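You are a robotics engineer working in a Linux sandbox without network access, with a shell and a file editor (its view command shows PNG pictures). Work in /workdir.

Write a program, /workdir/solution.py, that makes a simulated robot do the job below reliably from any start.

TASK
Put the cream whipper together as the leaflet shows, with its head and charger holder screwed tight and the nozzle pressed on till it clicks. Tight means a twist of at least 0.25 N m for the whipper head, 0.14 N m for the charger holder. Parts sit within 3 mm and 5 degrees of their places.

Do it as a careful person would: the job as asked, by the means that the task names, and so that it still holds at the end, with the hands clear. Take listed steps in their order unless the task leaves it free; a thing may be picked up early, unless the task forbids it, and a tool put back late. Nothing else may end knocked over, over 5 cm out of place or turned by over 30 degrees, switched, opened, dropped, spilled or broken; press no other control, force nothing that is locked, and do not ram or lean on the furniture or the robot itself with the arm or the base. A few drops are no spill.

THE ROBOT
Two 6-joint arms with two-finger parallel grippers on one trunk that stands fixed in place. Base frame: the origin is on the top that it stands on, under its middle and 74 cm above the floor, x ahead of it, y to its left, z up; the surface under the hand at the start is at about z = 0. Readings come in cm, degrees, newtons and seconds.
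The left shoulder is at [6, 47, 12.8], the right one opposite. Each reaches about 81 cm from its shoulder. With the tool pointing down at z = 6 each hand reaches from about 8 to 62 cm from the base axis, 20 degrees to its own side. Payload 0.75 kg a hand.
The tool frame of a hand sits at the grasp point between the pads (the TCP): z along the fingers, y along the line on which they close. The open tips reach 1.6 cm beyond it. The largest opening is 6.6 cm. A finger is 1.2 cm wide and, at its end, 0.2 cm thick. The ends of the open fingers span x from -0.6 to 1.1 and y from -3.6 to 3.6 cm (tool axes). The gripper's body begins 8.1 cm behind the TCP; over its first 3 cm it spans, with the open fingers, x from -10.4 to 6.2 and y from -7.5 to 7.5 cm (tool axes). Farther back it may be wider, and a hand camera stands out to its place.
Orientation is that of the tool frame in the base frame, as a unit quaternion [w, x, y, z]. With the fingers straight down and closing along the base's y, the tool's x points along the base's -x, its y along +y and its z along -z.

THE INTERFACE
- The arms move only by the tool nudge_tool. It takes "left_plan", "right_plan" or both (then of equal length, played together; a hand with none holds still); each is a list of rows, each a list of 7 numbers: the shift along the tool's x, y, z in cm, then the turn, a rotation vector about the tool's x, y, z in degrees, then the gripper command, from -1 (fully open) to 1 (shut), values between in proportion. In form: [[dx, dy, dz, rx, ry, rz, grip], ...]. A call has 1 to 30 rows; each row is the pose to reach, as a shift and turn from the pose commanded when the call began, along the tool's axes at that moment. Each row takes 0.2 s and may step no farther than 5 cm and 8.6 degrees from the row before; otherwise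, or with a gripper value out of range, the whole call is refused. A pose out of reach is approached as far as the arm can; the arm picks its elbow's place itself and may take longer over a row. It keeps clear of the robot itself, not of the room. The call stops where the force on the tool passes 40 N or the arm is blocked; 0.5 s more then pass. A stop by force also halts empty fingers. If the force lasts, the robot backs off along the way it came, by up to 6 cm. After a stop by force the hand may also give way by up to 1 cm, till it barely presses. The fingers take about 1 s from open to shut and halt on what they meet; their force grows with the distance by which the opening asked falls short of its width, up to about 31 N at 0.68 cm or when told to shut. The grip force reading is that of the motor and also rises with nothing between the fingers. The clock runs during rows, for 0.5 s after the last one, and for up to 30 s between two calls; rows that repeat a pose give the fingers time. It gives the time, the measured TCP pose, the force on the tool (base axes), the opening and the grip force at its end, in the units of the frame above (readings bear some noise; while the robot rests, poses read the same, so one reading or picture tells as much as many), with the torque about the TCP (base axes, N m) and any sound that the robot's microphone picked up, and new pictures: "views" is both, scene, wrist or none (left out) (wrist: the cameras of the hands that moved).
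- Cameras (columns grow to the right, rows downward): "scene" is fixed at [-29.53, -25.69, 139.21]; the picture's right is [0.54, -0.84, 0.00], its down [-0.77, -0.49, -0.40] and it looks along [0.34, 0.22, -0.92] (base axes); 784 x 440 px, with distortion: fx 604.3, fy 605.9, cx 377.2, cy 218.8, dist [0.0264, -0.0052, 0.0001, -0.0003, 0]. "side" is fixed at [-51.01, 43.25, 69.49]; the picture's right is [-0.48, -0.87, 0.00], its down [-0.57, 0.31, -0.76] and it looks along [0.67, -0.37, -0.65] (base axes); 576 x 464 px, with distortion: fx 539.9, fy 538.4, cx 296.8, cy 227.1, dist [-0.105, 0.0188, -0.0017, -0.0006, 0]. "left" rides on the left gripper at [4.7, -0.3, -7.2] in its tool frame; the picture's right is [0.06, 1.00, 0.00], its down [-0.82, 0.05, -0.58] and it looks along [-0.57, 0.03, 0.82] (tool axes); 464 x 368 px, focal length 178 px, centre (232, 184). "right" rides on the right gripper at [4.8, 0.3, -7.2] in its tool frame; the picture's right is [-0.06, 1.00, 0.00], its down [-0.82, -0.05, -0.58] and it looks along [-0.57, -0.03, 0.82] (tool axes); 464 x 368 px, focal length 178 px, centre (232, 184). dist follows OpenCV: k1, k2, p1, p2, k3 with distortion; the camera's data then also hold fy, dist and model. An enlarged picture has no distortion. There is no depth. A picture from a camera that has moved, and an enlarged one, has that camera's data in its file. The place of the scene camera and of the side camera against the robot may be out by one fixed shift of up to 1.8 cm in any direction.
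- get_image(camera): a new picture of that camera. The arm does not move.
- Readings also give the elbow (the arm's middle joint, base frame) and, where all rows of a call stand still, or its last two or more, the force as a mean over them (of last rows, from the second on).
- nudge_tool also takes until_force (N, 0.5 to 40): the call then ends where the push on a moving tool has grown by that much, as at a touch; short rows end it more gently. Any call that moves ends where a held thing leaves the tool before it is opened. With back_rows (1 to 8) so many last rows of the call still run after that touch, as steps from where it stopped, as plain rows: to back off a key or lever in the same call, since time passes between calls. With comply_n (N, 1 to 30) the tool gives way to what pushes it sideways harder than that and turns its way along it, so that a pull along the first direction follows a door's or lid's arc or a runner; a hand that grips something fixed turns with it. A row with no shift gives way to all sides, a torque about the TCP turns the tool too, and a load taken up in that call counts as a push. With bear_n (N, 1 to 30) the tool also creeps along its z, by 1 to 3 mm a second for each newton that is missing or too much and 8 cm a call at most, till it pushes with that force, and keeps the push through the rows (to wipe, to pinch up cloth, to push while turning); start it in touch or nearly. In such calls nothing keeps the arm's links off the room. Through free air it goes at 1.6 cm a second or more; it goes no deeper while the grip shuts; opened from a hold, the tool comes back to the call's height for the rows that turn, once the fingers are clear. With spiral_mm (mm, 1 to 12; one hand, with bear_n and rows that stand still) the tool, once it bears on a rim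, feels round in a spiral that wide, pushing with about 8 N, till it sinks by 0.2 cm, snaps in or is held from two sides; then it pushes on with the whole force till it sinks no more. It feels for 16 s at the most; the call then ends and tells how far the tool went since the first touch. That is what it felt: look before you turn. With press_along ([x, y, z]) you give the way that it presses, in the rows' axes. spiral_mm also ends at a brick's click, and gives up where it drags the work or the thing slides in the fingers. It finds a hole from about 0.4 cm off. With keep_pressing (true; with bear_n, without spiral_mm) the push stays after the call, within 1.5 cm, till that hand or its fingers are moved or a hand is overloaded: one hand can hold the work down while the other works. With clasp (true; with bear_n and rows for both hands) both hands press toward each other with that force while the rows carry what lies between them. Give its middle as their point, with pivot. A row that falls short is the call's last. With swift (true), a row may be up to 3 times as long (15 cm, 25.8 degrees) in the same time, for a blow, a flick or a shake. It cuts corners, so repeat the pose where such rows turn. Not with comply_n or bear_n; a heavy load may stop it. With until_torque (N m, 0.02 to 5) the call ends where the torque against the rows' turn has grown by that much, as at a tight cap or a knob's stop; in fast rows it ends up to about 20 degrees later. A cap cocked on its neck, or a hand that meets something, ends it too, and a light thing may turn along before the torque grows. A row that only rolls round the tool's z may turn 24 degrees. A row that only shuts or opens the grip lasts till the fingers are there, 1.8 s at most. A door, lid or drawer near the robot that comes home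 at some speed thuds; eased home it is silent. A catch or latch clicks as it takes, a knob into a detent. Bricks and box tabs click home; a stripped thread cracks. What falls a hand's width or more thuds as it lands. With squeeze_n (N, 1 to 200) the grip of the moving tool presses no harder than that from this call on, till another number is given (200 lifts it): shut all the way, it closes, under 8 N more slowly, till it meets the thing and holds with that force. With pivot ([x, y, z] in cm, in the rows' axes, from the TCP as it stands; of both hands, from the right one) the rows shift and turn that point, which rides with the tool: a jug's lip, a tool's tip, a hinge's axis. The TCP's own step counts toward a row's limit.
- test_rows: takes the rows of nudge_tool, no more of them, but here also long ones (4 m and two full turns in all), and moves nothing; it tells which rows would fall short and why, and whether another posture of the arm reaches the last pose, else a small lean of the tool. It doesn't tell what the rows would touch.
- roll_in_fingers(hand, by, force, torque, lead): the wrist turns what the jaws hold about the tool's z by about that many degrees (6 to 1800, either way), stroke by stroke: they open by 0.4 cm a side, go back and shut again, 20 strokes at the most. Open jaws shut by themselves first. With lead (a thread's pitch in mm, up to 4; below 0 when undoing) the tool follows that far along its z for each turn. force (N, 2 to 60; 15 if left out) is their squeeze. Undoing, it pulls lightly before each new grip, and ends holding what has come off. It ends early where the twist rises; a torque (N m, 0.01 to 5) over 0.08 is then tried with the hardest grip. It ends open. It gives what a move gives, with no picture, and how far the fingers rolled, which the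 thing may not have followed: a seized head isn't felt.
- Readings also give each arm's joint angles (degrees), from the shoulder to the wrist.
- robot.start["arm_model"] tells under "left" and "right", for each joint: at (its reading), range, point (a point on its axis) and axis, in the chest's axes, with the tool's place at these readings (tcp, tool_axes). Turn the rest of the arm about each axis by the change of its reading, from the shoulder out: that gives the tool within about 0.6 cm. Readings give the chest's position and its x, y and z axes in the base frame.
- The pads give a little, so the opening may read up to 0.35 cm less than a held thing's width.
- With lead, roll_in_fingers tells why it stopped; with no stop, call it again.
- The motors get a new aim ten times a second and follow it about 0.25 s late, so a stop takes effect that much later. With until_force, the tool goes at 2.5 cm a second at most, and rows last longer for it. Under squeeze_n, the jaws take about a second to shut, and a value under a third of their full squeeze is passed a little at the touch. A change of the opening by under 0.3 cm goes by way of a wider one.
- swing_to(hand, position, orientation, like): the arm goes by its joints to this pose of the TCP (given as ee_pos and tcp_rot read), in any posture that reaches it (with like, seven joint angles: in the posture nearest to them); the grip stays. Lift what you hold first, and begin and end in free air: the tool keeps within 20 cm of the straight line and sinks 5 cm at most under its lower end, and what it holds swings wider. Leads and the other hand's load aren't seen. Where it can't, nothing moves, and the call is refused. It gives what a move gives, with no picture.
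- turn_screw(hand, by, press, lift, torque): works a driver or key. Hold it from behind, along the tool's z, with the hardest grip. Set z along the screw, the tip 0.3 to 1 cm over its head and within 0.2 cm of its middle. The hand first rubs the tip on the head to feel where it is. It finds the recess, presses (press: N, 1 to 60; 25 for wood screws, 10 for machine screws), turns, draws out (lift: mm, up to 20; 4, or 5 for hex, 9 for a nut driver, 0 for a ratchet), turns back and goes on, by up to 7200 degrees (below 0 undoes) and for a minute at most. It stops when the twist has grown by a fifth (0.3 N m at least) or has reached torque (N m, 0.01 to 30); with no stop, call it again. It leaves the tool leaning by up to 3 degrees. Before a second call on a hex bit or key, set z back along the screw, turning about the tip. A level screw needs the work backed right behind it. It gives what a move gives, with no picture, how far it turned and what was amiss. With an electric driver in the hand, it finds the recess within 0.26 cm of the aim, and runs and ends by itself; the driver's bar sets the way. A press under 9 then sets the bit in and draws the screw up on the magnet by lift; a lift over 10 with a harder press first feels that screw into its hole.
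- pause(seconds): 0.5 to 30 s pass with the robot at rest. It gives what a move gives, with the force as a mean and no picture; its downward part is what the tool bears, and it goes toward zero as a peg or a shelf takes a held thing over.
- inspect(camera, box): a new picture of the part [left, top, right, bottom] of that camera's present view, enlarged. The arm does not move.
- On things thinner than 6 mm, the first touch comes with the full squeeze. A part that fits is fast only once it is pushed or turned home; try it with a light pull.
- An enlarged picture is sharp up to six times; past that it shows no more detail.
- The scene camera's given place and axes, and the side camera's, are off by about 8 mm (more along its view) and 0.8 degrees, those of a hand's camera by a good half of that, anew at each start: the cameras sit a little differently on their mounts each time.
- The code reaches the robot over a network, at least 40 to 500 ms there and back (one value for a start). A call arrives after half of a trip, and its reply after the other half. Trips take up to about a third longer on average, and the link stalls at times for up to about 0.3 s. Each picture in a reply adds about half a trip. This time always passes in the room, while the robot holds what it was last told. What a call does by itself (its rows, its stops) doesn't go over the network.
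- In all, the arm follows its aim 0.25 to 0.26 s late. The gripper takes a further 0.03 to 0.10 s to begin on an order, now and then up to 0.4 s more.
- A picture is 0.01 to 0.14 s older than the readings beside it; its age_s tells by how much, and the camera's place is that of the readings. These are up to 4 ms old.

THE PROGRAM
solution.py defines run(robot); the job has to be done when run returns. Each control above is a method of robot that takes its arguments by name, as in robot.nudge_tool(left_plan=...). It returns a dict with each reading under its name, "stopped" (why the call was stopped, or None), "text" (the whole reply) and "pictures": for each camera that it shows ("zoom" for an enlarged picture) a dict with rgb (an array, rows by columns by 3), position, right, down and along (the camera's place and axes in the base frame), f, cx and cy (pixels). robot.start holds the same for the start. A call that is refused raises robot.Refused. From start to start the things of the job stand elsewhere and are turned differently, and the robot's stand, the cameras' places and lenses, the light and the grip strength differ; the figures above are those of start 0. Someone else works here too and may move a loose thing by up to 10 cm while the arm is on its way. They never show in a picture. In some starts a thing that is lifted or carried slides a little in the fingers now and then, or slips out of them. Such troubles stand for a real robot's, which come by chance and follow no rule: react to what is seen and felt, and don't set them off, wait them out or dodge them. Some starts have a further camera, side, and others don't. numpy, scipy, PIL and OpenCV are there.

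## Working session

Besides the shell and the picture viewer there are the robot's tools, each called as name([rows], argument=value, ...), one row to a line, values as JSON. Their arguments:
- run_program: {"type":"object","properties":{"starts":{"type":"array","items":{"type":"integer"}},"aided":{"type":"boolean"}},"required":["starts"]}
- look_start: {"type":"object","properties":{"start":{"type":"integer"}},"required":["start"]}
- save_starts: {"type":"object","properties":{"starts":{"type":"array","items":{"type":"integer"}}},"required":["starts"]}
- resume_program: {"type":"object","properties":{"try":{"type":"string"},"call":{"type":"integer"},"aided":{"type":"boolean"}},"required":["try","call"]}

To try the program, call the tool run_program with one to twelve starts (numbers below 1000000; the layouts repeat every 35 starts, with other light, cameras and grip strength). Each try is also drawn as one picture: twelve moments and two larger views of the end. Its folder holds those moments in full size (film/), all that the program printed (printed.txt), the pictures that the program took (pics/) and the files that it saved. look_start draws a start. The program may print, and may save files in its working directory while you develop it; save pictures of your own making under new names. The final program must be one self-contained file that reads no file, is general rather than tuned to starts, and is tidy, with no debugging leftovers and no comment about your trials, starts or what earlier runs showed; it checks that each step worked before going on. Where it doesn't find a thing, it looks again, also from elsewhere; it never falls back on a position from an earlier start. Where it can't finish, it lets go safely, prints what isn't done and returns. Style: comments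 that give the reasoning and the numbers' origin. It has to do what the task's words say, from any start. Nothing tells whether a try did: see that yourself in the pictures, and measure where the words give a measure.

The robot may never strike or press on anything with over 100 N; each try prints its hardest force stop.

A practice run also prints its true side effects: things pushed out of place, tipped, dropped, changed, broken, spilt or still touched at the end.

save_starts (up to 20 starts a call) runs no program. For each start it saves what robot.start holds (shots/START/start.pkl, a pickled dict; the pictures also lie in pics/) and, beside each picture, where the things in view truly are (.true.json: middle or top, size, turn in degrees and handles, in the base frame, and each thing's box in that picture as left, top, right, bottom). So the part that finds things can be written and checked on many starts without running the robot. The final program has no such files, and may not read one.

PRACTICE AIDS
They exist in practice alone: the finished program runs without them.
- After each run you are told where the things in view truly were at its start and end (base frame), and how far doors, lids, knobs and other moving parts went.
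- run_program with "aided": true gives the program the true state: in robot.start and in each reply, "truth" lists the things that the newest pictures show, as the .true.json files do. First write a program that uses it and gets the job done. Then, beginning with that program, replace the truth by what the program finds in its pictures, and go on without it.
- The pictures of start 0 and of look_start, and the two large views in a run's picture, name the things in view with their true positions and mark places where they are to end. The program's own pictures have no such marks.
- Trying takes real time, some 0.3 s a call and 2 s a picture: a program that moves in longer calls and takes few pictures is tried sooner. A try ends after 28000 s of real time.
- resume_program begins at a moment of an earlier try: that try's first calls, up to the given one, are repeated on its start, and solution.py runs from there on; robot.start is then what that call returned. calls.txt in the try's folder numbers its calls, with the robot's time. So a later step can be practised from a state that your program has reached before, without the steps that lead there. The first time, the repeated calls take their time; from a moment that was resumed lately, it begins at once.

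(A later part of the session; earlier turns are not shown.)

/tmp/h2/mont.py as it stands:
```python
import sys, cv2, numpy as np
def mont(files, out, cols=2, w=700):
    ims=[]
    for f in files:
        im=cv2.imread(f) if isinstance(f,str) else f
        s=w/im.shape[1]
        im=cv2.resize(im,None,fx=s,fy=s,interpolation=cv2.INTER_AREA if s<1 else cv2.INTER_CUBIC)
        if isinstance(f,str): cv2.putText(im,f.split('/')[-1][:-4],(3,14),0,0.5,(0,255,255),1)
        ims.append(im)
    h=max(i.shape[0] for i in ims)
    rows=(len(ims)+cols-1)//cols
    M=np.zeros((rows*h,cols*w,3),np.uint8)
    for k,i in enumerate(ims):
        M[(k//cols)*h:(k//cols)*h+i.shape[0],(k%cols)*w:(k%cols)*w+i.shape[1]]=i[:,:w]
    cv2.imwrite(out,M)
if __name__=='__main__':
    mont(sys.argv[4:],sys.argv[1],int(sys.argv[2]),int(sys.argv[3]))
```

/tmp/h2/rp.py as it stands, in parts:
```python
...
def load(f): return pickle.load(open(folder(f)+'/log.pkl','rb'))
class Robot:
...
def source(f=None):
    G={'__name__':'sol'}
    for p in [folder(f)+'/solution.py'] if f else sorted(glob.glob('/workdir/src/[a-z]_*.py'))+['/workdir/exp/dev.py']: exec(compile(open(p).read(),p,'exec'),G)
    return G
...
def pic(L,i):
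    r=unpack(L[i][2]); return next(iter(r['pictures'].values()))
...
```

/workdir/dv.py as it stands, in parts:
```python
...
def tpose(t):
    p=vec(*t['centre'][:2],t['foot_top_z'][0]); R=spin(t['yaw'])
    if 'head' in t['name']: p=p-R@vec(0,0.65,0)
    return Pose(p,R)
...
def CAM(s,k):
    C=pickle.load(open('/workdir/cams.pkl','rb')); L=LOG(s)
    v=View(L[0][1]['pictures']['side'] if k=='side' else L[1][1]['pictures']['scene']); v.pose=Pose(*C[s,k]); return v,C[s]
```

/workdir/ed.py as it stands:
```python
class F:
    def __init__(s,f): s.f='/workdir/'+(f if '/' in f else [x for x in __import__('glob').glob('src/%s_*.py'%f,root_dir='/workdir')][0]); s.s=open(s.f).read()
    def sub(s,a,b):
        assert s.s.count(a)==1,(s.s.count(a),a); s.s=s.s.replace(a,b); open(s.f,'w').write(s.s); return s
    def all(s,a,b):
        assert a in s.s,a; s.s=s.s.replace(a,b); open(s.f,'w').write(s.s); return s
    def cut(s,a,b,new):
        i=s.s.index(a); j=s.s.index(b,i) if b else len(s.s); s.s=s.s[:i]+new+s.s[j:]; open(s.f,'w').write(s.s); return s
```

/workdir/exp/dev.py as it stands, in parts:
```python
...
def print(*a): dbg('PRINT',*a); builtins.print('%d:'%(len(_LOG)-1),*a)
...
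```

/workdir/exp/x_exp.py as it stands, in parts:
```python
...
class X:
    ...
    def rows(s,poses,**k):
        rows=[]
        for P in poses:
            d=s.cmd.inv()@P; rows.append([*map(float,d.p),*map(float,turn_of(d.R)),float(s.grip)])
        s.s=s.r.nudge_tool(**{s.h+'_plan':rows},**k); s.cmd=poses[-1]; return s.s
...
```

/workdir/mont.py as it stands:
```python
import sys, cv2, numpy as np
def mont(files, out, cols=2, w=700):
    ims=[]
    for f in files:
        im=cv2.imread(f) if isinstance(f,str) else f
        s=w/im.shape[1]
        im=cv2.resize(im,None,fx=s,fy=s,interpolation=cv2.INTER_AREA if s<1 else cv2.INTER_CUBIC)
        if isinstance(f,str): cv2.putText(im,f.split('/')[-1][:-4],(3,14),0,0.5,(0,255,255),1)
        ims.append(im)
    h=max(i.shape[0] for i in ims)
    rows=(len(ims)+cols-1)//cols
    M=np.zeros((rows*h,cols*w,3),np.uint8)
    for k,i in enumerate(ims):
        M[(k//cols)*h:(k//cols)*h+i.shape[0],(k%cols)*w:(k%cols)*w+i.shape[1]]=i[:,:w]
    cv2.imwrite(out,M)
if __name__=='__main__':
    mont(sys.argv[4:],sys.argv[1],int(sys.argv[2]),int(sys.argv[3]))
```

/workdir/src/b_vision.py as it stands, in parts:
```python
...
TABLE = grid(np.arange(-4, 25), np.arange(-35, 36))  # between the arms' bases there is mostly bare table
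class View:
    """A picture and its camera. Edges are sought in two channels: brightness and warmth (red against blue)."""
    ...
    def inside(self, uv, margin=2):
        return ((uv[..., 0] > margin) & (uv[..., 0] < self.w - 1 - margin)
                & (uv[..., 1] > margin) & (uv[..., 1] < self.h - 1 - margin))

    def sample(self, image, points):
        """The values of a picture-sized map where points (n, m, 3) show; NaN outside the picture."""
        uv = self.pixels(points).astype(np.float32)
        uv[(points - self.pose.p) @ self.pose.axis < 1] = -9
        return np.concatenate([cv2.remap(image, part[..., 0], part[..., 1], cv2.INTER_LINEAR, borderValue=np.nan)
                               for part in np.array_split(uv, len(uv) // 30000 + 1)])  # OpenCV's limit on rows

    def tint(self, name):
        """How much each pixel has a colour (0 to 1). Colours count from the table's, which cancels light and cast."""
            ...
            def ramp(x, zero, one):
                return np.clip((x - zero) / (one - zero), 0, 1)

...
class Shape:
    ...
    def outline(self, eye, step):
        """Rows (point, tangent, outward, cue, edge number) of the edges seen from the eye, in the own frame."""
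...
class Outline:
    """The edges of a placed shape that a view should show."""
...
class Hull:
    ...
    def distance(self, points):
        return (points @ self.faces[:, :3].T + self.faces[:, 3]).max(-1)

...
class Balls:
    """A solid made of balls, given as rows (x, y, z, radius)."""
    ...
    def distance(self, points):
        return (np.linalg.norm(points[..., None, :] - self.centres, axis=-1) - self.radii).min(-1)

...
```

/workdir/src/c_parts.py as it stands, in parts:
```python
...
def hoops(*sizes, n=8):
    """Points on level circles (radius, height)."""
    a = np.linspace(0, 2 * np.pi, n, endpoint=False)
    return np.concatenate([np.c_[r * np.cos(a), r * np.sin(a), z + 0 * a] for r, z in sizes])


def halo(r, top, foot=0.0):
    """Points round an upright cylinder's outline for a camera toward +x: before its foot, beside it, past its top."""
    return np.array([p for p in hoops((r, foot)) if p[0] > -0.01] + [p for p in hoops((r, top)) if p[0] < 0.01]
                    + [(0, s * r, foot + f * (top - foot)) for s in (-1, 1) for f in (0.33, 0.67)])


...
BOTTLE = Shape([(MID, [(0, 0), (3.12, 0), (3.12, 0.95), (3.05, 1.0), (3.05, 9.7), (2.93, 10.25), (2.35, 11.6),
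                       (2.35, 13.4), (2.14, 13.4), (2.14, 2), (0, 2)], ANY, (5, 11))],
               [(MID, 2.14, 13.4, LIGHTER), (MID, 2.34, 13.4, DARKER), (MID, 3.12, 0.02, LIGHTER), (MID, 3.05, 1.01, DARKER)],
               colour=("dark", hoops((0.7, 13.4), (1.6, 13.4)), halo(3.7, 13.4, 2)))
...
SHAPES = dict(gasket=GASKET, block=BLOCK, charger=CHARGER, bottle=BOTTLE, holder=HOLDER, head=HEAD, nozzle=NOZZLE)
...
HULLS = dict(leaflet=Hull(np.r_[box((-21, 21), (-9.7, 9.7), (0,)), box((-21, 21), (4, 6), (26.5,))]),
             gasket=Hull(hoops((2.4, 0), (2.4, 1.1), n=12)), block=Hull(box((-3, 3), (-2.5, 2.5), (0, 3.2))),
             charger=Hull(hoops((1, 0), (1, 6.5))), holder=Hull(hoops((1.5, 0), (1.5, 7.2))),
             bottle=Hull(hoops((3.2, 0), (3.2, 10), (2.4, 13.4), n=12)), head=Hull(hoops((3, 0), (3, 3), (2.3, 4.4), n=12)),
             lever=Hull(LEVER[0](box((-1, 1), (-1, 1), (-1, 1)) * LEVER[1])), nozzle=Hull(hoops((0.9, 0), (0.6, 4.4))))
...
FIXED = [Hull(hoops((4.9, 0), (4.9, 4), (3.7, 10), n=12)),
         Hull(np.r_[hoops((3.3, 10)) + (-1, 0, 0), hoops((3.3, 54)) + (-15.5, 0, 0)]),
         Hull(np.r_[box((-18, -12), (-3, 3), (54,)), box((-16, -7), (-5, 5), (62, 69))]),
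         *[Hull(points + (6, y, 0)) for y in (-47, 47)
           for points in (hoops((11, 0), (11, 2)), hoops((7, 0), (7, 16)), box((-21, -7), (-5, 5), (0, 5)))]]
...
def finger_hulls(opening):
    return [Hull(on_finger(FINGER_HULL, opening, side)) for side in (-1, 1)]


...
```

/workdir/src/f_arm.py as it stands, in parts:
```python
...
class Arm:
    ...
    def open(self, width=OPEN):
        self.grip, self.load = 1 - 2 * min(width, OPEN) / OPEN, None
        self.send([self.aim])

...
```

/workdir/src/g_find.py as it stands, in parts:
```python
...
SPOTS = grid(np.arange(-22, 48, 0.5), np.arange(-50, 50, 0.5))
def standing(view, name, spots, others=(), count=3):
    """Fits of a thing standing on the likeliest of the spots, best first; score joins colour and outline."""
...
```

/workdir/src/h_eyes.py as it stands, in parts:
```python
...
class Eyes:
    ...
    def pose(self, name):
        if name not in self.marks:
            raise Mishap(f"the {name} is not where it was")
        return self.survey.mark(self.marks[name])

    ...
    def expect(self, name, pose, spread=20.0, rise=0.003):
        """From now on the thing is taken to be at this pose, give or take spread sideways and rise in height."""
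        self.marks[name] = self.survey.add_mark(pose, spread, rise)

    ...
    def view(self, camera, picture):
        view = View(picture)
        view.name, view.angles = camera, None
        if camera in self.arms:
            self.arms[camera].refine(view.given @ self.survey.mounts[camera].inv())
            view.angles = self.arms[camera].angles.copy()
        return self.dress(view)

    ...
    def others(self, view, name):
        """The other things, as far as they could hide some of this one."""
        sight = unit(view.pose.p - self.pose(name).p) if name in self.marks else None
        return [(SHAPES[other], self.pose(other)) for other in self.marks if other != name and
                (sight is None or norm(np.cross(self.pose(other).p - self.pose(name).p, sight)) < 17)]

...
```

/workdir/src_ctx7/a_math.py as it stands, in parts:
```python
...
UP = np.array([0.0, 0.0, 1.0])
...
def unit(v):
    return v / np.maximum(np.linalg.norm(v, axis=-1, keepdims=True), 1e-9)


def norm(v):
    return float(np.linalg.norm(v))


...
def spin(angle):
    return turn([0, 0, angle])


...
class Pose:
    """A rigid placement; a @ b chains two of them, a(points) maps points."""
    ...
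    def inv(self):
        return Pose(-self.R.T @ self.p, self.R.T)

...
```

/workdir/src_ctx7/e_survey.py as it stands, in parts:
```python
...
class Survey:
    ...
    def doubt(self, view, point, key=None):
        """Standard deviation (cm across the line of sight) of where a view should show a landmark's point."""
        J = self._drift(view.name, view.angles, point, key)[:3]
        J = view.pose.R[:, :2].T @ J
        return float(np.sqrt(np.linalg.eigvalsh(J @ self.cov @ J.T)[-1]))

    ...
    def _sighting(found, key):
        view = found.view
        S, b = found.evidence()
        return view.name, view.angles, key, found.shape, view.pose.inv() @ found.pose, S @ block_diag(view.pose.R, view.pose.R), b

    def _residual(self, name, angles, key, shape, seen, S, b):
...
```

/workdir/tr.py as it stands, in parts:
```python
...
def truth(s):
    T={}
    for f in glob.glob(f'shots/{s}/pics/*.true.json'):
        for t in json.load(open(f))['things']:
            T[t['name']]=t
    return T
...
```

```bash
cd /workdir && awk '$1>=19 && $1<=135' runs/028_start18/dev.txt | grep "view\|sight\|hand" | cut -c1-170; python3 rp.py 028_start18 37 56 59 61 64-66 154 196 252
```

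```text
 21   82   view right gas:0.89[0.03 0.06] blo:0.69[0.  0.1] bot:0.52[-0.06 -0.05] hol:0.64[0.06 0.01] 
 21   82   sight bottle 0.52 [-0.07 -0.06] fit-mark [ 0.07  0.07 -0.17] tilt 0.0 true z [0.0, 13.4]
 23   85   view right blo:0.72[-0.02  0.07] bot:0.53[-0.08 -0.07] hol:0.67[0.07 0.02] 
 23   85   sight bottle 0.53 [-0.07 -0.08] fit-mark [ 0.01  0.03 -0.16] tilt 0.1 true z [0.0, 13.4]
 28   91   hand bottle 0.32/0.29 pinch [0.31 0.   1.2 ] axis [ 0.01  0.   -1.  ] w 4.75 err [-0.12 -0.    0.13] tilt 0.2/0
 28   91   view right blo:0.72[-0.02  0.07] hol:0.86[0.06 0.02] 
 32  104   hand bottle 0.45/0.37 pinch [0.33 0.01 1.24] axis [ 0.01  0.   -1.  ] w 4.75 err [0.2  0.02 0.02] tilt 0.8/1
 32  104   view right gas:0.93[-0.04  0.07] cha:0.78[-0.02  0.01] hol:0.69[0.   0.01] hea:0.34[ 0.25 -0.07]y-0 noz:0.40[0.15 0.02] 
 37  112   view right cha:0.69[ 0.04 -0.02] hol:0.72[ 0.06 -0.02] hea:0.49[ 0.32 -0.11]y0 noz:0.35[ 0.23 -0.02] bot:0.59[0.16 0.  ] 
 37  112   sight bottle 0.59 [0.15 0.  ] fit-mark [-0.05  0.03 -0.19] tilt 0.3 true z [0.0, 13.4]
 41  119   view right gas:0.92[0.03 0.04] cha:0.72[ 0.06 -0.03] hol:0.71[ 0.07 -0.03] bot:0.74[0.18 0.03] 
 41  119   sight gasket 0.92 [0.04 0.02] fit-mark [ 0.03  0.01 -0.16] tilt 0.1 true z [0.0, 1.1]
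 44  123   view right gas:0.89[0.05 0.04] cha:0.66[ 0.07 -0.03] hol:0.68[ 0.08 -0.02] 
 44  123   sight gasket 0.89 [0.06 0.04] fit-mark [ 0.06  0.01 -0.14] tilt 0.3 true z [0.0, 1.1]
 56  136   hand gasket 0.65/0.67 pinch [0.36 0.01 1.28] axis [-0.01 -0.   -1.  ] w 4.61 err [ 0.13 -0.03 -0.08] tilt 0.3/0
 56  136   view right cha:0.65[ 0.08 -0.03] hol:0.59[ 0.08 -0.02] 
 59  145   hand gasket 0.51/0.55 pinch [0.32 0.01 1.33] axis [-0. -0. -1.] w 4.61 err [ 0.14  0.1  -0.2 ] tilt 0.4/0
 59  145   view right hea:0.42[ 0.34 -0.14]y0 noz:0.40[ 0.26 -0.05] bot:0.70[0.17 0.04] 
 61  147   hand gasket 0.56/0.60 pinch [0.31 0.02 1.37] axis [-0. -0. -1.] w 4.61 err [ 0.16  0.1  -0.23] tilt 0.3/0
 61  147   view right hea:0.45[ 0.35 -0.15]y0 noz:0.41[ 0.27 -0.04] 
 66  163   view scene blo:0.71[-0.01  0.06] cha:0.90[ 0.07 -0.02] hol:0.94[ 0.08 -0.02] hea:0.64[ 0.35 -0.15]y0 noz:0.49[ 0.27 -0.04] LOST ['bottle']
 67  163   view scene hea:0.78[ 0.35 -0.14]y0 noz:0.64[ 0.27 -0.04] LOST ['bottle']
 68  163   view scene hea:0.78[ 0.35 -0.14]y0 noz:0.64[ 0.28 -0.04] LOST ['bottle']
 69  163   view scene hea:0.78[ 0.35 -0.14]y0 noz:0.64[ 0.28 -0.04] LOST ['bottle']
 70  163   view side blo:0.63[-0.01  0.07] cha:0.66[ 0.05 -0.01] hol:0.72[0.06 0.  ] hea:0.60[ 0.28 -0.1 ]y0 LOST ['bottle']
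 71  163   view side blo:0.79[0.   0.06] LOST ['bottle']
 72  163   view side cha:0.87[ 0.06 -0.02] hol:0.88[0.06 0.01] LOST ['bottle']
 73  163   view side cha:0.87[ 0.06 -0.02] hol:0.88[0.06 0.01] LOST ['bottle']
 76  184   view left cha:0.80[ 0.05 -0.02] hol:0.72[0.05 0.02] LOST ['bottle']
 79  193   view left hea:0.65[ 0.23 -0.05]y0 noz:0.37[0.14 0.05] LOST ['bottle']
 82  206   view left hea:0.66[ 0.24 -0.04]y0 noz:0.45[0.14 0.07] LOST ['bottle']
 85  216   view left hea:0.56[ 0.22 -0.03]y0 noz:0.48[0.13 0.07] LOST ['bottle']
 87  222   view left hol:0.80[0.05 0.05] hea:0.62[ 0.23 -0.03]y0 LOST ['bottle']
 89  229   view left hol:0.57[0.05 0.05] hea:0.65[ 0.23 -0.03]y0 noz:0.36[0.14 0.07] LOST ['bottle']
 91  235   view left blo:0.60[0.01 0.09] cha:0.69[0.05 0.02] hol:0.56[0.05 0.05] hea:0.62[ 0.23 -0.03]y0 noz:0.50[0.14 0.07] LOST ['bottle']
 95  254   hand gasket 0.56/0.60 pinch [0.3  0.02 1.43] axis [-0. -0. -1.] w 4.53 err [ 0.13  0.08 -0.14] tilt 1.0/1
 95  254   view right cha:0.85[0.05 0.02] hol:0.80[0.04 0.05] noz:0.44[0.13 0.06] LOST ['bottle']
 98  263   hand gasket 0.57/0.61 pinch [0.28 0.02 1.46] axis [ 0. -0. -1.] w 4.53 err [-0.23  0.09 -0.32] tilt 0.3/0
 98  263   view right blo:0.63[-0.02  0.11] LOST ['bottle']
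 99  268 REPLY ['heard: thud', 'stopped in row 18 (right hand): the held thing left the tool; the commanded pose is now the measured one']
 99  268 PRINT the right arm stopped (stopped in row 18 (right hand): the held thing left the tool; the commanded pose is now the measured one)
104  281   view scene blo:0.72[-0.02  0.1 ] cha:0.89[0.03 0.02] hol:0.94[0.03 0.04] hea:0.64[ 0.22 -0.04]y0 noz:0.50[0.13 0.06] gas:0.92[0.05 0.1 ] LOST ['bottle']
105  281   view scene hea:0.78[ 0.22 -0.04]y0 noz:0.66[0.13 0.06] LOST ['bottle']
106  281   view scene hea:0.78[ 0.22 -0.04]y0 noz:0.64[0.13 0.06] LOST ['bottle']
107  281   view scene hea:0.78[ 0.22 -0.04]y0 noz:0.64[0.13 0.06] LOST ['bottle']
108  281   view side blo:0.64[-0.02  0.1 ] cha:0.69[0.03 0.01] hol:0.65[0.03 0.04] hea:0.60[ 0.22 -0.03]y0 gas:0.83[0.04 0.11] LOST ['bottle']
109  281   view side blo:0.80[-0.02  0.1 ] LOST ['bottle']
110  281   view side blo:0.80[-0.02  0.1 ] gas:0.90[0.05 0.11] LOST ['bottle']
111  281   view side cha:0.86[0.03 0.01] hol:0.88[0.03 0.04] gas:0.88[0.05 0.12] LOST ['bottle']
114  301   view left cha:0.80[0.03 0.01] hol:0.68[0.03 0.05] gas:0.60[0.04 0.11] LOST ['bottle']
117  310   view left hea:0.65[ 0.22 -0.03]y0 noz:0.46[0.13 0.07] LOST ['bottle']
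120  324   view left hea:0.66[ 0.22 -0.03]y0 noz:0.47[0.13 0.08] LOST ['bottle']
123  333   view left hea:0.57[ 0.21 -0.03]y0 noz:0.46[0.12 0.07] LOST ['bottle']
125  340   view left hol:0.73[0.03 0.05] hea:0.61[ 0.21 -0.03]y0 LOST ['bottle']
127  347   view left hol:0.55[0.03 0.05] hea:0.64[ 0.21 -0.03]y0 noz:0.34[0.13 0.07] LOST ['bottle']
129  352   view left blo:0.59[-0.01  0.1 ] cha:0.67[0.03 0.01] hol:0.57[0.03 0.05] hea:0.62[ 0.21 -0.02]y-0 noz:0.47[0.12 0.07] gas:0.30[0.05 0.11] LOST ['bottle']
133  368   view right cha:0.85[0.03 0.01] hol:0.84[0.02 0.04] hea:0.66[ 0.21 -0.03]y-0 noz:0.45[0.12 0.07] bot:0.61[0.1  0.09] 
```

View /workdir/v/m.png

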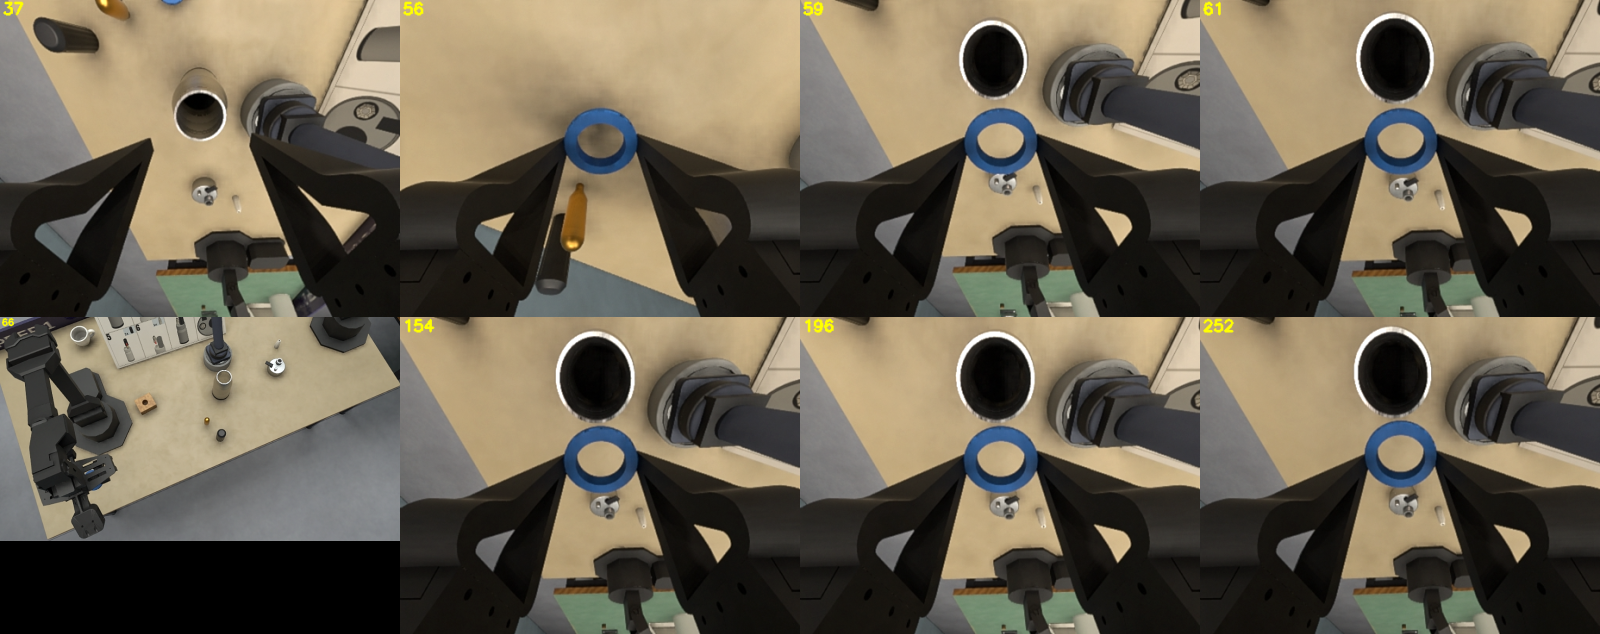

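```bash
cd /workdir && cat > t45.py <<'EOF'
from rp import *
f='028_start18'; G=source(f); L=load(f); G['_ST']['replay']=1; G['print']=lambda *a:None
E=G['Eyes']; cf=E.confirm; ab=G['Survey'].absorb; np.set_printoptions(precision=2,suppress=True,linewidth=170)
def c2(self,view,name):
    r=cf(self,view,name); i=len(G['_LOG'])-1
    if name=='bottle' and i>55:
        o=G['Outline'](view,G['BOTTLE'],self.pose(name),self.others(view,name))
        print(i,'confirm',r and (r.merit,r.shown,r.pose.p-self.pose(name).p),len(o),o.total,self.survey.doubt(view,self.pose(name).p+13*G['UP'],self.marks[name]),np.unique(o.number,return_counts=True))
    return r
def a2(self,fits):
    r=ab(self,fits)
    if r: print(len(G['_LOG'])-1,'odd',r,[self._residual(*self._sighting(fits[k],k))[0] for k in r])
    return r
E.confirm=c2; G['Survey'].absorb=a2
try: G['_run'](G['_Spy'](Robot(L,62,None)))
except Stop: pass
ims=[]
for i in (66,70,76,79,82,85,87,89,91,95,98,104):
    ims.append(pic(L,i)['rgb'][...,::-1])
mont(ims,'v/m.png',4,440)
EOF
python3 t45.py
```

```text
5 odd [9] [array([-21.  ,  11.83,  13.12, -10.96,  24.24,  68.57])]
12 odd [15] [array([-12.66,  15.66,   2.71, 147.82,  52.28, 102.97])]
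56 confirm None 0 107 0.04841084783649386 (array([], dtype=int64), array([], dtype=int64))
59 confirm (0.6975115855334528, 1.0, array([-0.01,  0.05, -0.2 ])) 105 105 0.038320335830895086 (array([  0,   1, 104]), array([37, 40, 28]))
61 confirm (0.8012683688210032, 1.0, array([ 0.13,  0.34, -0.19])) 106 106 0.029825155432127874 (array([  0,   1, 104]), array([40, 44, 22]))
61 odd [20] [array([-0.32,  1.3 , -0.45, -7.08, -1.85, -0.57])]
```

View /workdir/v/m.png

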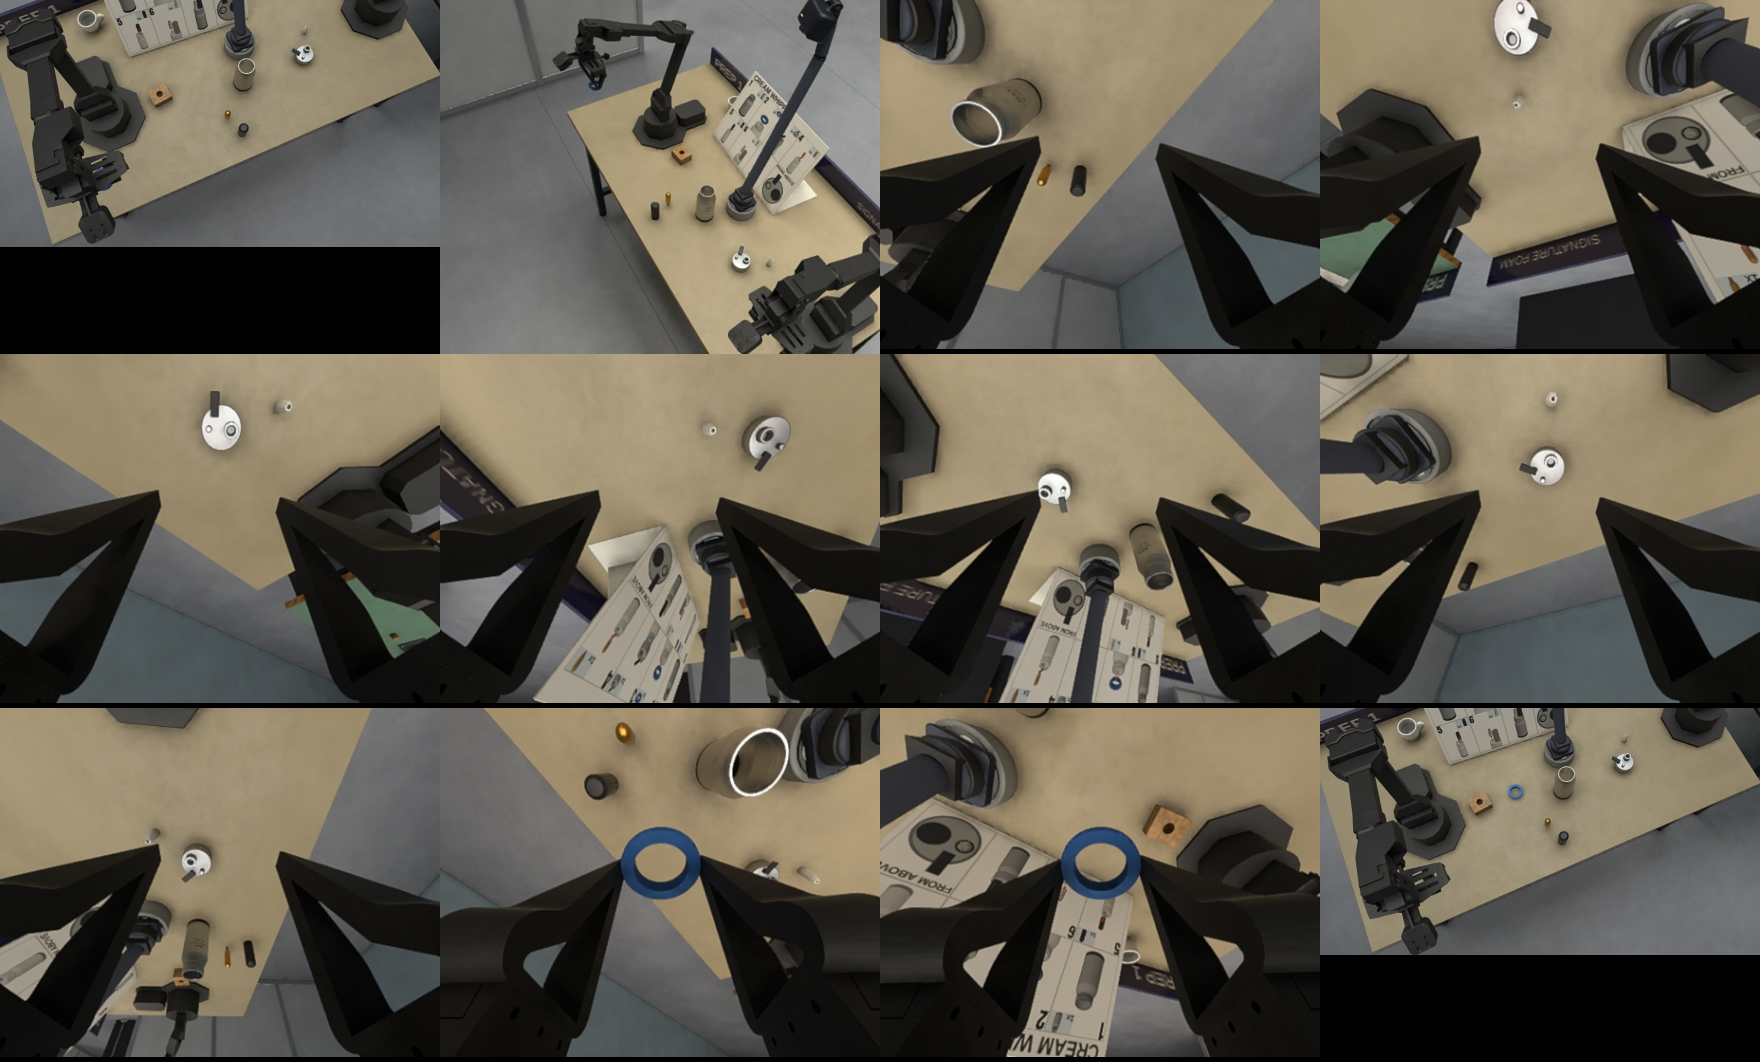

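```bash
cd /workdir && python3 - <<'EOF'
from ed import F
b=F('b')
b.sub('''        if clip:
            keep &= view.inside(uv)
''','''        if clip:
            keep &= view.inside(uv)
        # An edge that merely happens to run beside a nearer one would be mistaken for it.
        depth, scale = np.linalg.norm(points - view.pose.p, axis=1), view.scale(pose(shape.middle))
        beside = (cdist(uv, uv) < min(5, 0.3 * scale)) & (depth[:, None] > depth + 1.5) & (rows[:, 11:] != rows[:, 11])
        keep &= ~(beside & keep).any(1)
''')
F('a').sub('from scipy.optimize import least_squares\nfrom scipy.spatial import ConvexHull\n','from scipy.spatial import ConvexHull\nfrom scipy.spatial.distance import cdist\n')
h=F('h')
h.sub('''            if doubted:
                seen.pop(name, None)
''','''            if doubted and name in seen and seen[name].merit < 0.55:
                del seen[name]
''')
h.sub('''        self.expect(name, Pose((*found.pose.p[:2], self.built.get(name, 0)), spin(found.pose.yaw)))
''','''        seen = found.pose(found.outline.local[:, 2].mean() * UP)  # its axis, at the height of the edges that show
        self.expect(name, Pose((*seen[:2], self.built.get(name, 0)), spin(found.pose.yaw)))
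''')
EOF
grep -n least_squares src/*.py; (python3 sights.py 028_start18 > /tmp/a.txt 2>&1 & python3 sights.py 028_start8 > /tmp/b.txt 2>&1; wait); cat /tmp/a.txt /tmp/b.txt
cat > vs.py <<'EOF'
"""all logged views with camera pose, covers and true poses"""
from dv import *
NM={'whipper bottle':'bottle','whipper gasket':'gasket','whipper head':'head','gas charger':'charger','charger holder':'holder','whipper nozzle':'nozzle','charger block':'block'}
def allviews(pat='*',fixed=True):
    for f in sorted(glob.glob('sights/%s.pkl'%pat)):
        S=pickle.load(open(f,'rb'))
        for i,s in S.items():
            pic=dict(s['pic'],rgb=cv2.imdecode(s['pic']['rgb'],1)); v=View(pic,Pose(*s['pose'])); v.name=s['name']
            v.covers=[(h,Pose()) for h in FIXED]+([(HULLS['leaflet'],Pose(*s['leaflet']))] if s['leaflet'] else [])
            for side,a in s['arms'].items():
                if side==s['name']: v.covers+=[(h,Pose(*a['tool'])) for h in finger_hulls(a['width'])]
                else: v.covers.append((Balls(a['balls']*(1,1,1,.85)),Pose()))
                if a['load']: v.covers.append((SHAPES[a['load']],Pose(*a['tool'])@Pose(*a['hold'])))
            yield f[7:-4],i,s,v,{n:Pose(*p) for n,p in s['marks'].items()},{n:tpose(t) for n,t in s['true'].items()}
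    if fixed:
      from tr import truth
      for st in range(20):
        T={NM[n]:tpose(t) for n,t in truth(st).items() if n in NM}
        for k in ('scene','side'):
            try: v,_=CAM(st,k)
            except KeyError: continue
            v.name=k; v.covers=[(h,Pose()) for h in FIXED]
            yield 's%d'%st,0,dict(built={'bottle':0},arms={}),v,T,T
def free(v,name,M):
    spots=SPOTS; rest={n:p for n,p in M.items() if n!=name}
    for solid,pose in [(HULLS[n],p) for n,p in rest.items()]+[c for c in v.covers if c[0] in FIXED or c[0] is HULLS['leaflet']]:
        spots=spots[solid.distance(pose.inv()(spots+.5*UP))>.6*SHAPES[name].radius]
    return spots,[(SHAPES[n],p) for n,p in rest.items()]
EOF
cat > t46.py <<'EOF'
from vs import *
def steel(v,a,b):
    v.tint('dark')
    rgb=np.log(cv2.GaussianBlur(v.rgb.astype(np.float32),(0,0),.7)+4); warm,light=rgb[...,0]-rgb[...,2],rgb.mean(2)
    w,l=(v.sample(im,TABLE[None])[0] for im in (warm,light)); seen=np.isfinite(w)
    w,l=(w[seen],l[seen]) if seen.sum()>100 else (warm[::4,::4].ravel(),light[::4,::4].ravel())
    t=(l>np.percentile(l,85)-.5)&(w>np.percentile(w,80)-.1); warm,light=warm-np.median(w[t]),light-np.median(l[t])
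    return warm,light
res=[]
for k,(f,i,s,v,M,T) in enumerate(allviews()):
    if 'gasket' in s['built'] or 'bottle' not in T or any(a['load']=='bottle' for a in s['arms'].values()): continue
    if 'bottle' not in M: M['bottle']=T['bottle']
    o=Outline(v,BOTTLE,M['bottle'])
    if len(o)/o.total<.7: continue
    w,l=steel(v,0,0); P=M['bottle']
    mouth=P(hoops((.7,13.4),(1.6,13.4))); body=P(hoops((2,2.5),(2,5.5),(2,8.5)))
    x=unit((v.pose.p-P.p)*(1,1,0)); ring=P.p+BOTTLE.colour[2]@np.stack([x,np.cross(UP,x),UP])
    q=lambda im,p:np.nanpercentile(v.sample(im,p[None]),[25,50,75])
    res.append(np.r_[q(l,mouth),q(l,body),q(l,ring),q(w,body)[1]])
    if v.name=='scene' and i<8 or f=='028_start18' and k%3==0: print(f,i,v.name,res[-1])
print(np.percentile(np.array(res),[5,25,50,75,95],axis=0))
EOF
python3 t46.py 2>/dev/null
```

```text
028_start18 133
028_start8 49
026_start12 2 scene [-2.39 -2.23 -1.89 -0.99 -0.52 -0.47 -0.27 -0.11 -0.04 -0.03]
026_start2 3 scene [-2.13 -2.03 -1.88 -1.99 -0.67 -0.56 -0.25 -0.19 -0.14 -0.17]
026_start5 4 scene [-2.16 -2.03 -1.74 -0.68 -0.54 -0.46 -0.16 -0.06  0.01 -0.02]
026_start6 2 scene [-1.45 -1.37 -1.13 -0.9  -0.58 -0.52 -0.2  -0.07 -0.03  0.04]
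026_start6 3 scene [-1.81 -1.61 -1.46 -1.5  -0.6  -0.55 -0.23 -0.12 -0.07  0.07]
027_start1 2 scene [-1.98 -1.95 -1.9  -0.59 -0.52 -0.47 -0.2  -0.09  0.01  0.  ]
027_start10 2 scene [-1.25 -1.08 -0.99 -0.83 -0.58 -0.52 -0.38 -0.19 -0.04 -0.08]
027_start11 2 scene [-2.12 -1.97 -1.77 -1.33 -0.68 -0.49 -0.34 -0.25 -0.19 -0.12]
027_start17 4 scene [-2.14 -1.84 -1.74 -1.74 -0.68 -0.53 -0.18 -0.07  0.02 -0.1 ]
027_start19 2 scene [-1.25 -1.15 -1.03 -0.63 -0.57 -0.5  -0.26 -0.09 -0.03 -0.05]
028_start18 3 scene [-2.48 -2.33 -1.96 -2.02 -0.58 -0.51 -0.5  -0.25 -0.13 -0.03]
028_start18 14 right [-1.35 -1.14 -1.08 -0.62 -0.5  -0.45 -0.46 -0.09 -0.04  0.03]
028_start18 23 right [-2.71 -2.28 -1.69 -2.75 -1.14 -0.8  -0.26 -0.12 -0.06 -0.08]
028_start18 37 right [-2.   -1.24 -1.12 -1.82 -0.48 -0.32 -0.29 -0.12 -0.03 -0.01]
028_start18 66 scene [-0.5  -0.47 -0.42 -0.54 -0.49 -0.43 -0.6  -0.2  -0.11  0.06]
028_start18 72 side [-0.85 -0.59 -0.54 -0.6  -0.47 -0.45 -0.4  -0.09  0.    0.03]
028_start18 87 left [-1.25 -1.15 -1.08 -0.6  -0.52 -0.49 -0.84 -0.21 -0.01  0.02]
028_start18 95 right [-0.79 -0.67 -0.58 -0.62 -0.54 -0.44 -0.37 -0.09 -0.05  0.01]
028_start18 108 side [-0.76 -0.7  -0.65 -0.57 -0.51 -0.48 -0.4  -0.1  -0.    0.  ]
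028_start18 111 side [-0.85 -0.58 -0.53 -0.59 -0.47 -0.43 -0.69 -0.09 -0.    0.02]
028_start18 151 right [-2.84 -2.47 -1.98 -2.89 -2.63 -2.18 -0.53 -0.12  0.01 -0.19]
028_start18 163 side [-0.75 -0.7  -0.65 -0.57 -0.51 -0.48 -0.18 -0.05  0.01 -0.  ]
028_start18 166 side [-0.86 -0.59 -0.55 -0.59 -0.47 -0.45 -0.23 -0.1   0.01  0.02]
028_start18 193 right [-3.07 -2.77 -2.13 -3.05 -2.56 -2.18 -0.08 -0.01  0.32 -0.16]
028_start18 205 side [-0.76 -0.7  -0.65 -0.58 -0.51 -0.48 -0.17 -0.05  0.   -0.  ]
028_start18 208 side [-0.85 -0.59 -0.54 -0.59 -0.47 -0.44 -0.23 -0.09  0.    0.02]
028_start18 235 scene [-0.49 -0.47 -0.43 -0.54 -0.47 -0.43 -0.5  -0.19 -0.12  0.05]
028_start18 247 right [  nan   nan   nan -0.51 -0.47 -0.42 -0.64 -0.37 -0.03 -0.02]
028_start8 3 scene [-2.05 -1.9  -1.77 -1.74 -0.69 -0.57 -0.23 -0.14 -0.04 -0.16]
s0 0 scene [-0.93 -0.92 -0.82 -0.71 -0.57 -0.55 -0.2  -0.1  -0.03 -0.  ]
s1 0 scene [-2.   -1.97 -1.91 -0.62 -0.53 -0.49 -0.2  -0.09  0.01 -0.01]
s2 0 scene [-2.23 -2.05 -1.95 -1.96 -1.16 -0.51 -0.26 -0.18 -0.12 -0.14]
s3 0 scene [-2.38 -2.18 -1.99 -1.16 -0.64 -0.51 -0.28 -0.07  0.01 -0.05]
s4 0 scene [-2.17 -2.04 -1.9  -1.67 -0.57 -0.45 -0.24 -0.12 -0.01 -0.06]
s5 0 scene [-2.2  -2.05 -1.81 -0.69 -0.54 -0.43 -0.16 -0.06  0.01 -0.03]
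s6 0 scene [-1.53 -1.37 -1.15 -1.23 -0.58 -0.51 -0.2  -0.07 -0.01  0.02]
s7 0 scene [-2.18 -2.07 -1.93 -1.82 -0.53 -0.49 -0.2  -0.1  -0.05 -0.08]
s8 0 scene [-2.05 -1.94 -1.78 -1.65 -0.69 -0.56 -0.22 -0.14 -0.03 -0.13]
s9 0 scene [-2.85 -2.41 -2.09 -2.17 -0.84 -0.45 -0.26 -0.07  0.01 -0.15]
s10 0 scene [-1.18 -1.06 -1.04 -0.9  -0.58 -0.54 -0.43 -0.19 -0.04 -0.09]
s11 0 scene [-2.11 -1.98 -1.84 -1.63 -0.6  -0.48 -0.42 -0.26 -0.2  -0.09]
s12 0 scene [-2.33 -2.21 -1.93 -1.18 -0.53 -0.47 -0.26 -0.1  -0.04 -0.03]
s13 0 scene [-2.03 -1.81 -1.72 -1.79 -0.66 -0.18 -0.2  -0.12 -0.02 -0.16]
s14 0 scene [-2.04 -1.82 -1.72 -1.51 -0.69 -0.48 -0.23 -0.1  -0.01 -0.11]
s15 0 scene [-2.18 -1.98 -1.81 -0.65 -0.51 -0.48 -0.2  -0.06  0.    0.03]
s16 0 scene [-2.49 -2.25 -1.89 -1.   -0.59 -0.53 -0.22 -0.09  0.02 -0.01]
s17 0 scene [-2.12 -1.96 -1.78 -1.69 -0.71 -0.56 -0.18 -0.07  0.03 -0.07]
s18 0 scene [-2.4  -2.36 -1.98 -2.   -0.56 -0.47 -0.49 -0.24 -0.12 -0.09]
s19 0 scene [-1.24 -1.19 -1.1  -0.64 -0.58 -0.49 -0.25 -0.09 -0.02 -0.09]
[[  nan   nan   nan -2.92 -2.59 -2.27 -1.48 -0.72 -0.24 -0.23]
 [  nan   nan   nan -2.06 -0.69 -0.52 -0.61 -0.24 -0.08 -0.12]
 [  nan   nan   nan -0.67 -0.53 -0.47 -0.34 -0.14 -0.03 -0.02]
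 [  nan   nan   nan -0.57 -0.48 -0.42 -0.23 -0.09  0.    0.01]
 [  nan   nan   nan -0.47 -0.41 -0.34 -0.16 -0.01  0.05  0.04]]
```

```bash
cd /workdir && python3 - <<'EOF'
from ed import F
b=F('b')
b.sub("block 0.5, -0.2; holder -0.25, -1.2; head -0.3, 0.45; nozzle -0.14, 0; bottle's mouth -0.2, -2.","block 0.5, -0.2; holder -0.25, -1.2; head -0.3, 0.45; nozzle -0.14, 0; bottle 0, -0.5 or less.")
b.sub('wood=ramp(warm, 0.1, 0.3), pale=','wood=ramp(warm, 0.1, 0.3), steel=ramp(light, -0.27, -0.42) * ramp(warm, 0.4, 0.2) * (1 - blue),\n                               pale=')
EOF
cat > t47.py <<'EOF'
from vs import *
old=BOTTLE.colour; new=("steel", hoops((1.3,13.4),(2,2.5),(2,6),(1.8,9.5),n=6), halo(3.8,13.4,2))
R=[]
for k,(f,i,s,v,M,T) in enumerate(allviews()):
    if 'gasket' in s['built'] or 'bottle' not in T or any(a['load']=='bottle' for a in s['arms'].values()): continue
    if k%2!=int(sys.argv[1]): continue
    P=M.get('bottle',T['bottle']); o=Outline(v,BOTTLE,P); vis=len(o)/o.total; spots,oth=free(v,'bottle',M); r=[]
    for c in old,new:
        BOTTLE.colour=c; fits=standing(v,'bottle',spots,oth)
        r+=[max([x.score for x in fits if norm(x.pose.p-P.p)<1.5],default=0),max([x.score for x in fits if norm(x.pose.p-P.p)>=1.5],default=0)]
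    R.append((f,i,v.name,vis,*r))
pickle.dump(R,open('/tmp/r%s.pkl'%sys.argv[1],'wb'))
EOF
(python3 t47.py 0 2>/tmp/a.txt & python3 t47.py 1 2>/tmp/b.txt; wait); tail -3 /tmp/a.txt; python3 - <<'EOF'
import pickle,numpy as np
np.set_printoptions(precision=2,suppress=True)
R=sum([pickle.load(open('/tmp/r%d.pkl'%i,'rb')) for i in (0,1)],[])
for cam in ('scene','side','hand'):
    A=np.array([r[3:] for r in R if (r[2]==cam or cam=='hand' and r[2] in('left','right'))]); V=A[A[:,0]>.7]
    print(cam,len(A),len(V),'true old',np.percentile(V[:,1],[0,5,25,50]),'new',np.percentile(V[:,3],[0,5,25,50]),'false old',np.sort(A[:,2])[-3:],'new',np.sort(A[:,4])[-4:])
print([(r[:3],round(r[6],2)) for r in R if r[3]>.7 and r[6]<.25])
print([(r[:3],round(r[7],2),round(r[6],2)) for r in R if r[7]>.17])
EOF
```

```text
scene 55 37 true old [0.   0.   0.31 0.36] new [0.22 0.26 0.33 0.37] false old [0.09 0.09 0.1 ] new [0.09 0.1  0.1  0.13]
side 41 28 true old [0. 0. 0. 0.] new [0.   0.   0.34 0.42] false old [0.09 0.09 0.09] new [0.09 0.1  0.11 0.17]
hand 201 114 true old [0. 0. 0. 0.] new [0.   0.   0.3  0.39] false old [0.12 0.13 0.15] new [0.1  0.1  0.11 0.11]
[(('026_start12', 11, 'right'), 0), (('026_start12', 49, 'left'), 0), (('026_start2', 15, 'right'), 0), (('026_start6', 5, 'left'), np.float64(0.19)), (('027_start0', 9, 'side'), 0), (('027_start0', 19, 'right'), 0), (('027_start0', 66, 'left'), np.float64(0.11)), (('027_start1', 35, 'left'), np.float64(0.14)), (('027_start10', 16, 'right'), np.float64(0.25)), (('027_start11', 4, 'left'), 0), (('027_start17', 17, 'right'), 0), (('028_start18', 5, 'left'), 0), (('028_start18', 133, 'right'), np.float64(0.07)), (('028_start18', 242, 'right'), 0), (('028_start8', 3, 'scene'), np.float64(0.23)), (('028_start8', 16, 'right'), 0), (('028_start8',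 36, 'right'), np.float64(0.15)), (('s0', 0, 'side'), 0), (('s9', 0, 'side'), 0), (('s12', 0, 'side'), 0), (('s18', 0, 'side'), 0), (('026_start2', 67, 'left'), np.float64(0.11)), (('026_start6', 57, 'right'), np.float64(0.12)), (('027_start0', 6, 'side'), 0), (('027_start0', 11, 'left'), np.float64(0.24)), (('027_start10', 5, 'left'), 0), (('027_start17', 6, 'left'), np.float64(0.23)), (('028_start18', 95, 'right'), np.float64(0.07)), (('028_start18', 247, 'right'), 0), (('028_start8', 5, 'left'), 0), (('028_start8', 9, 'left'), 0), (('028_start8', 38, 'right'), np.float64(0.06)), (('s8', 0, 'scene'), np.float64(0.22))]
[(('027_start0', 8, 'side'), np.float64(0.17), 0)]
```

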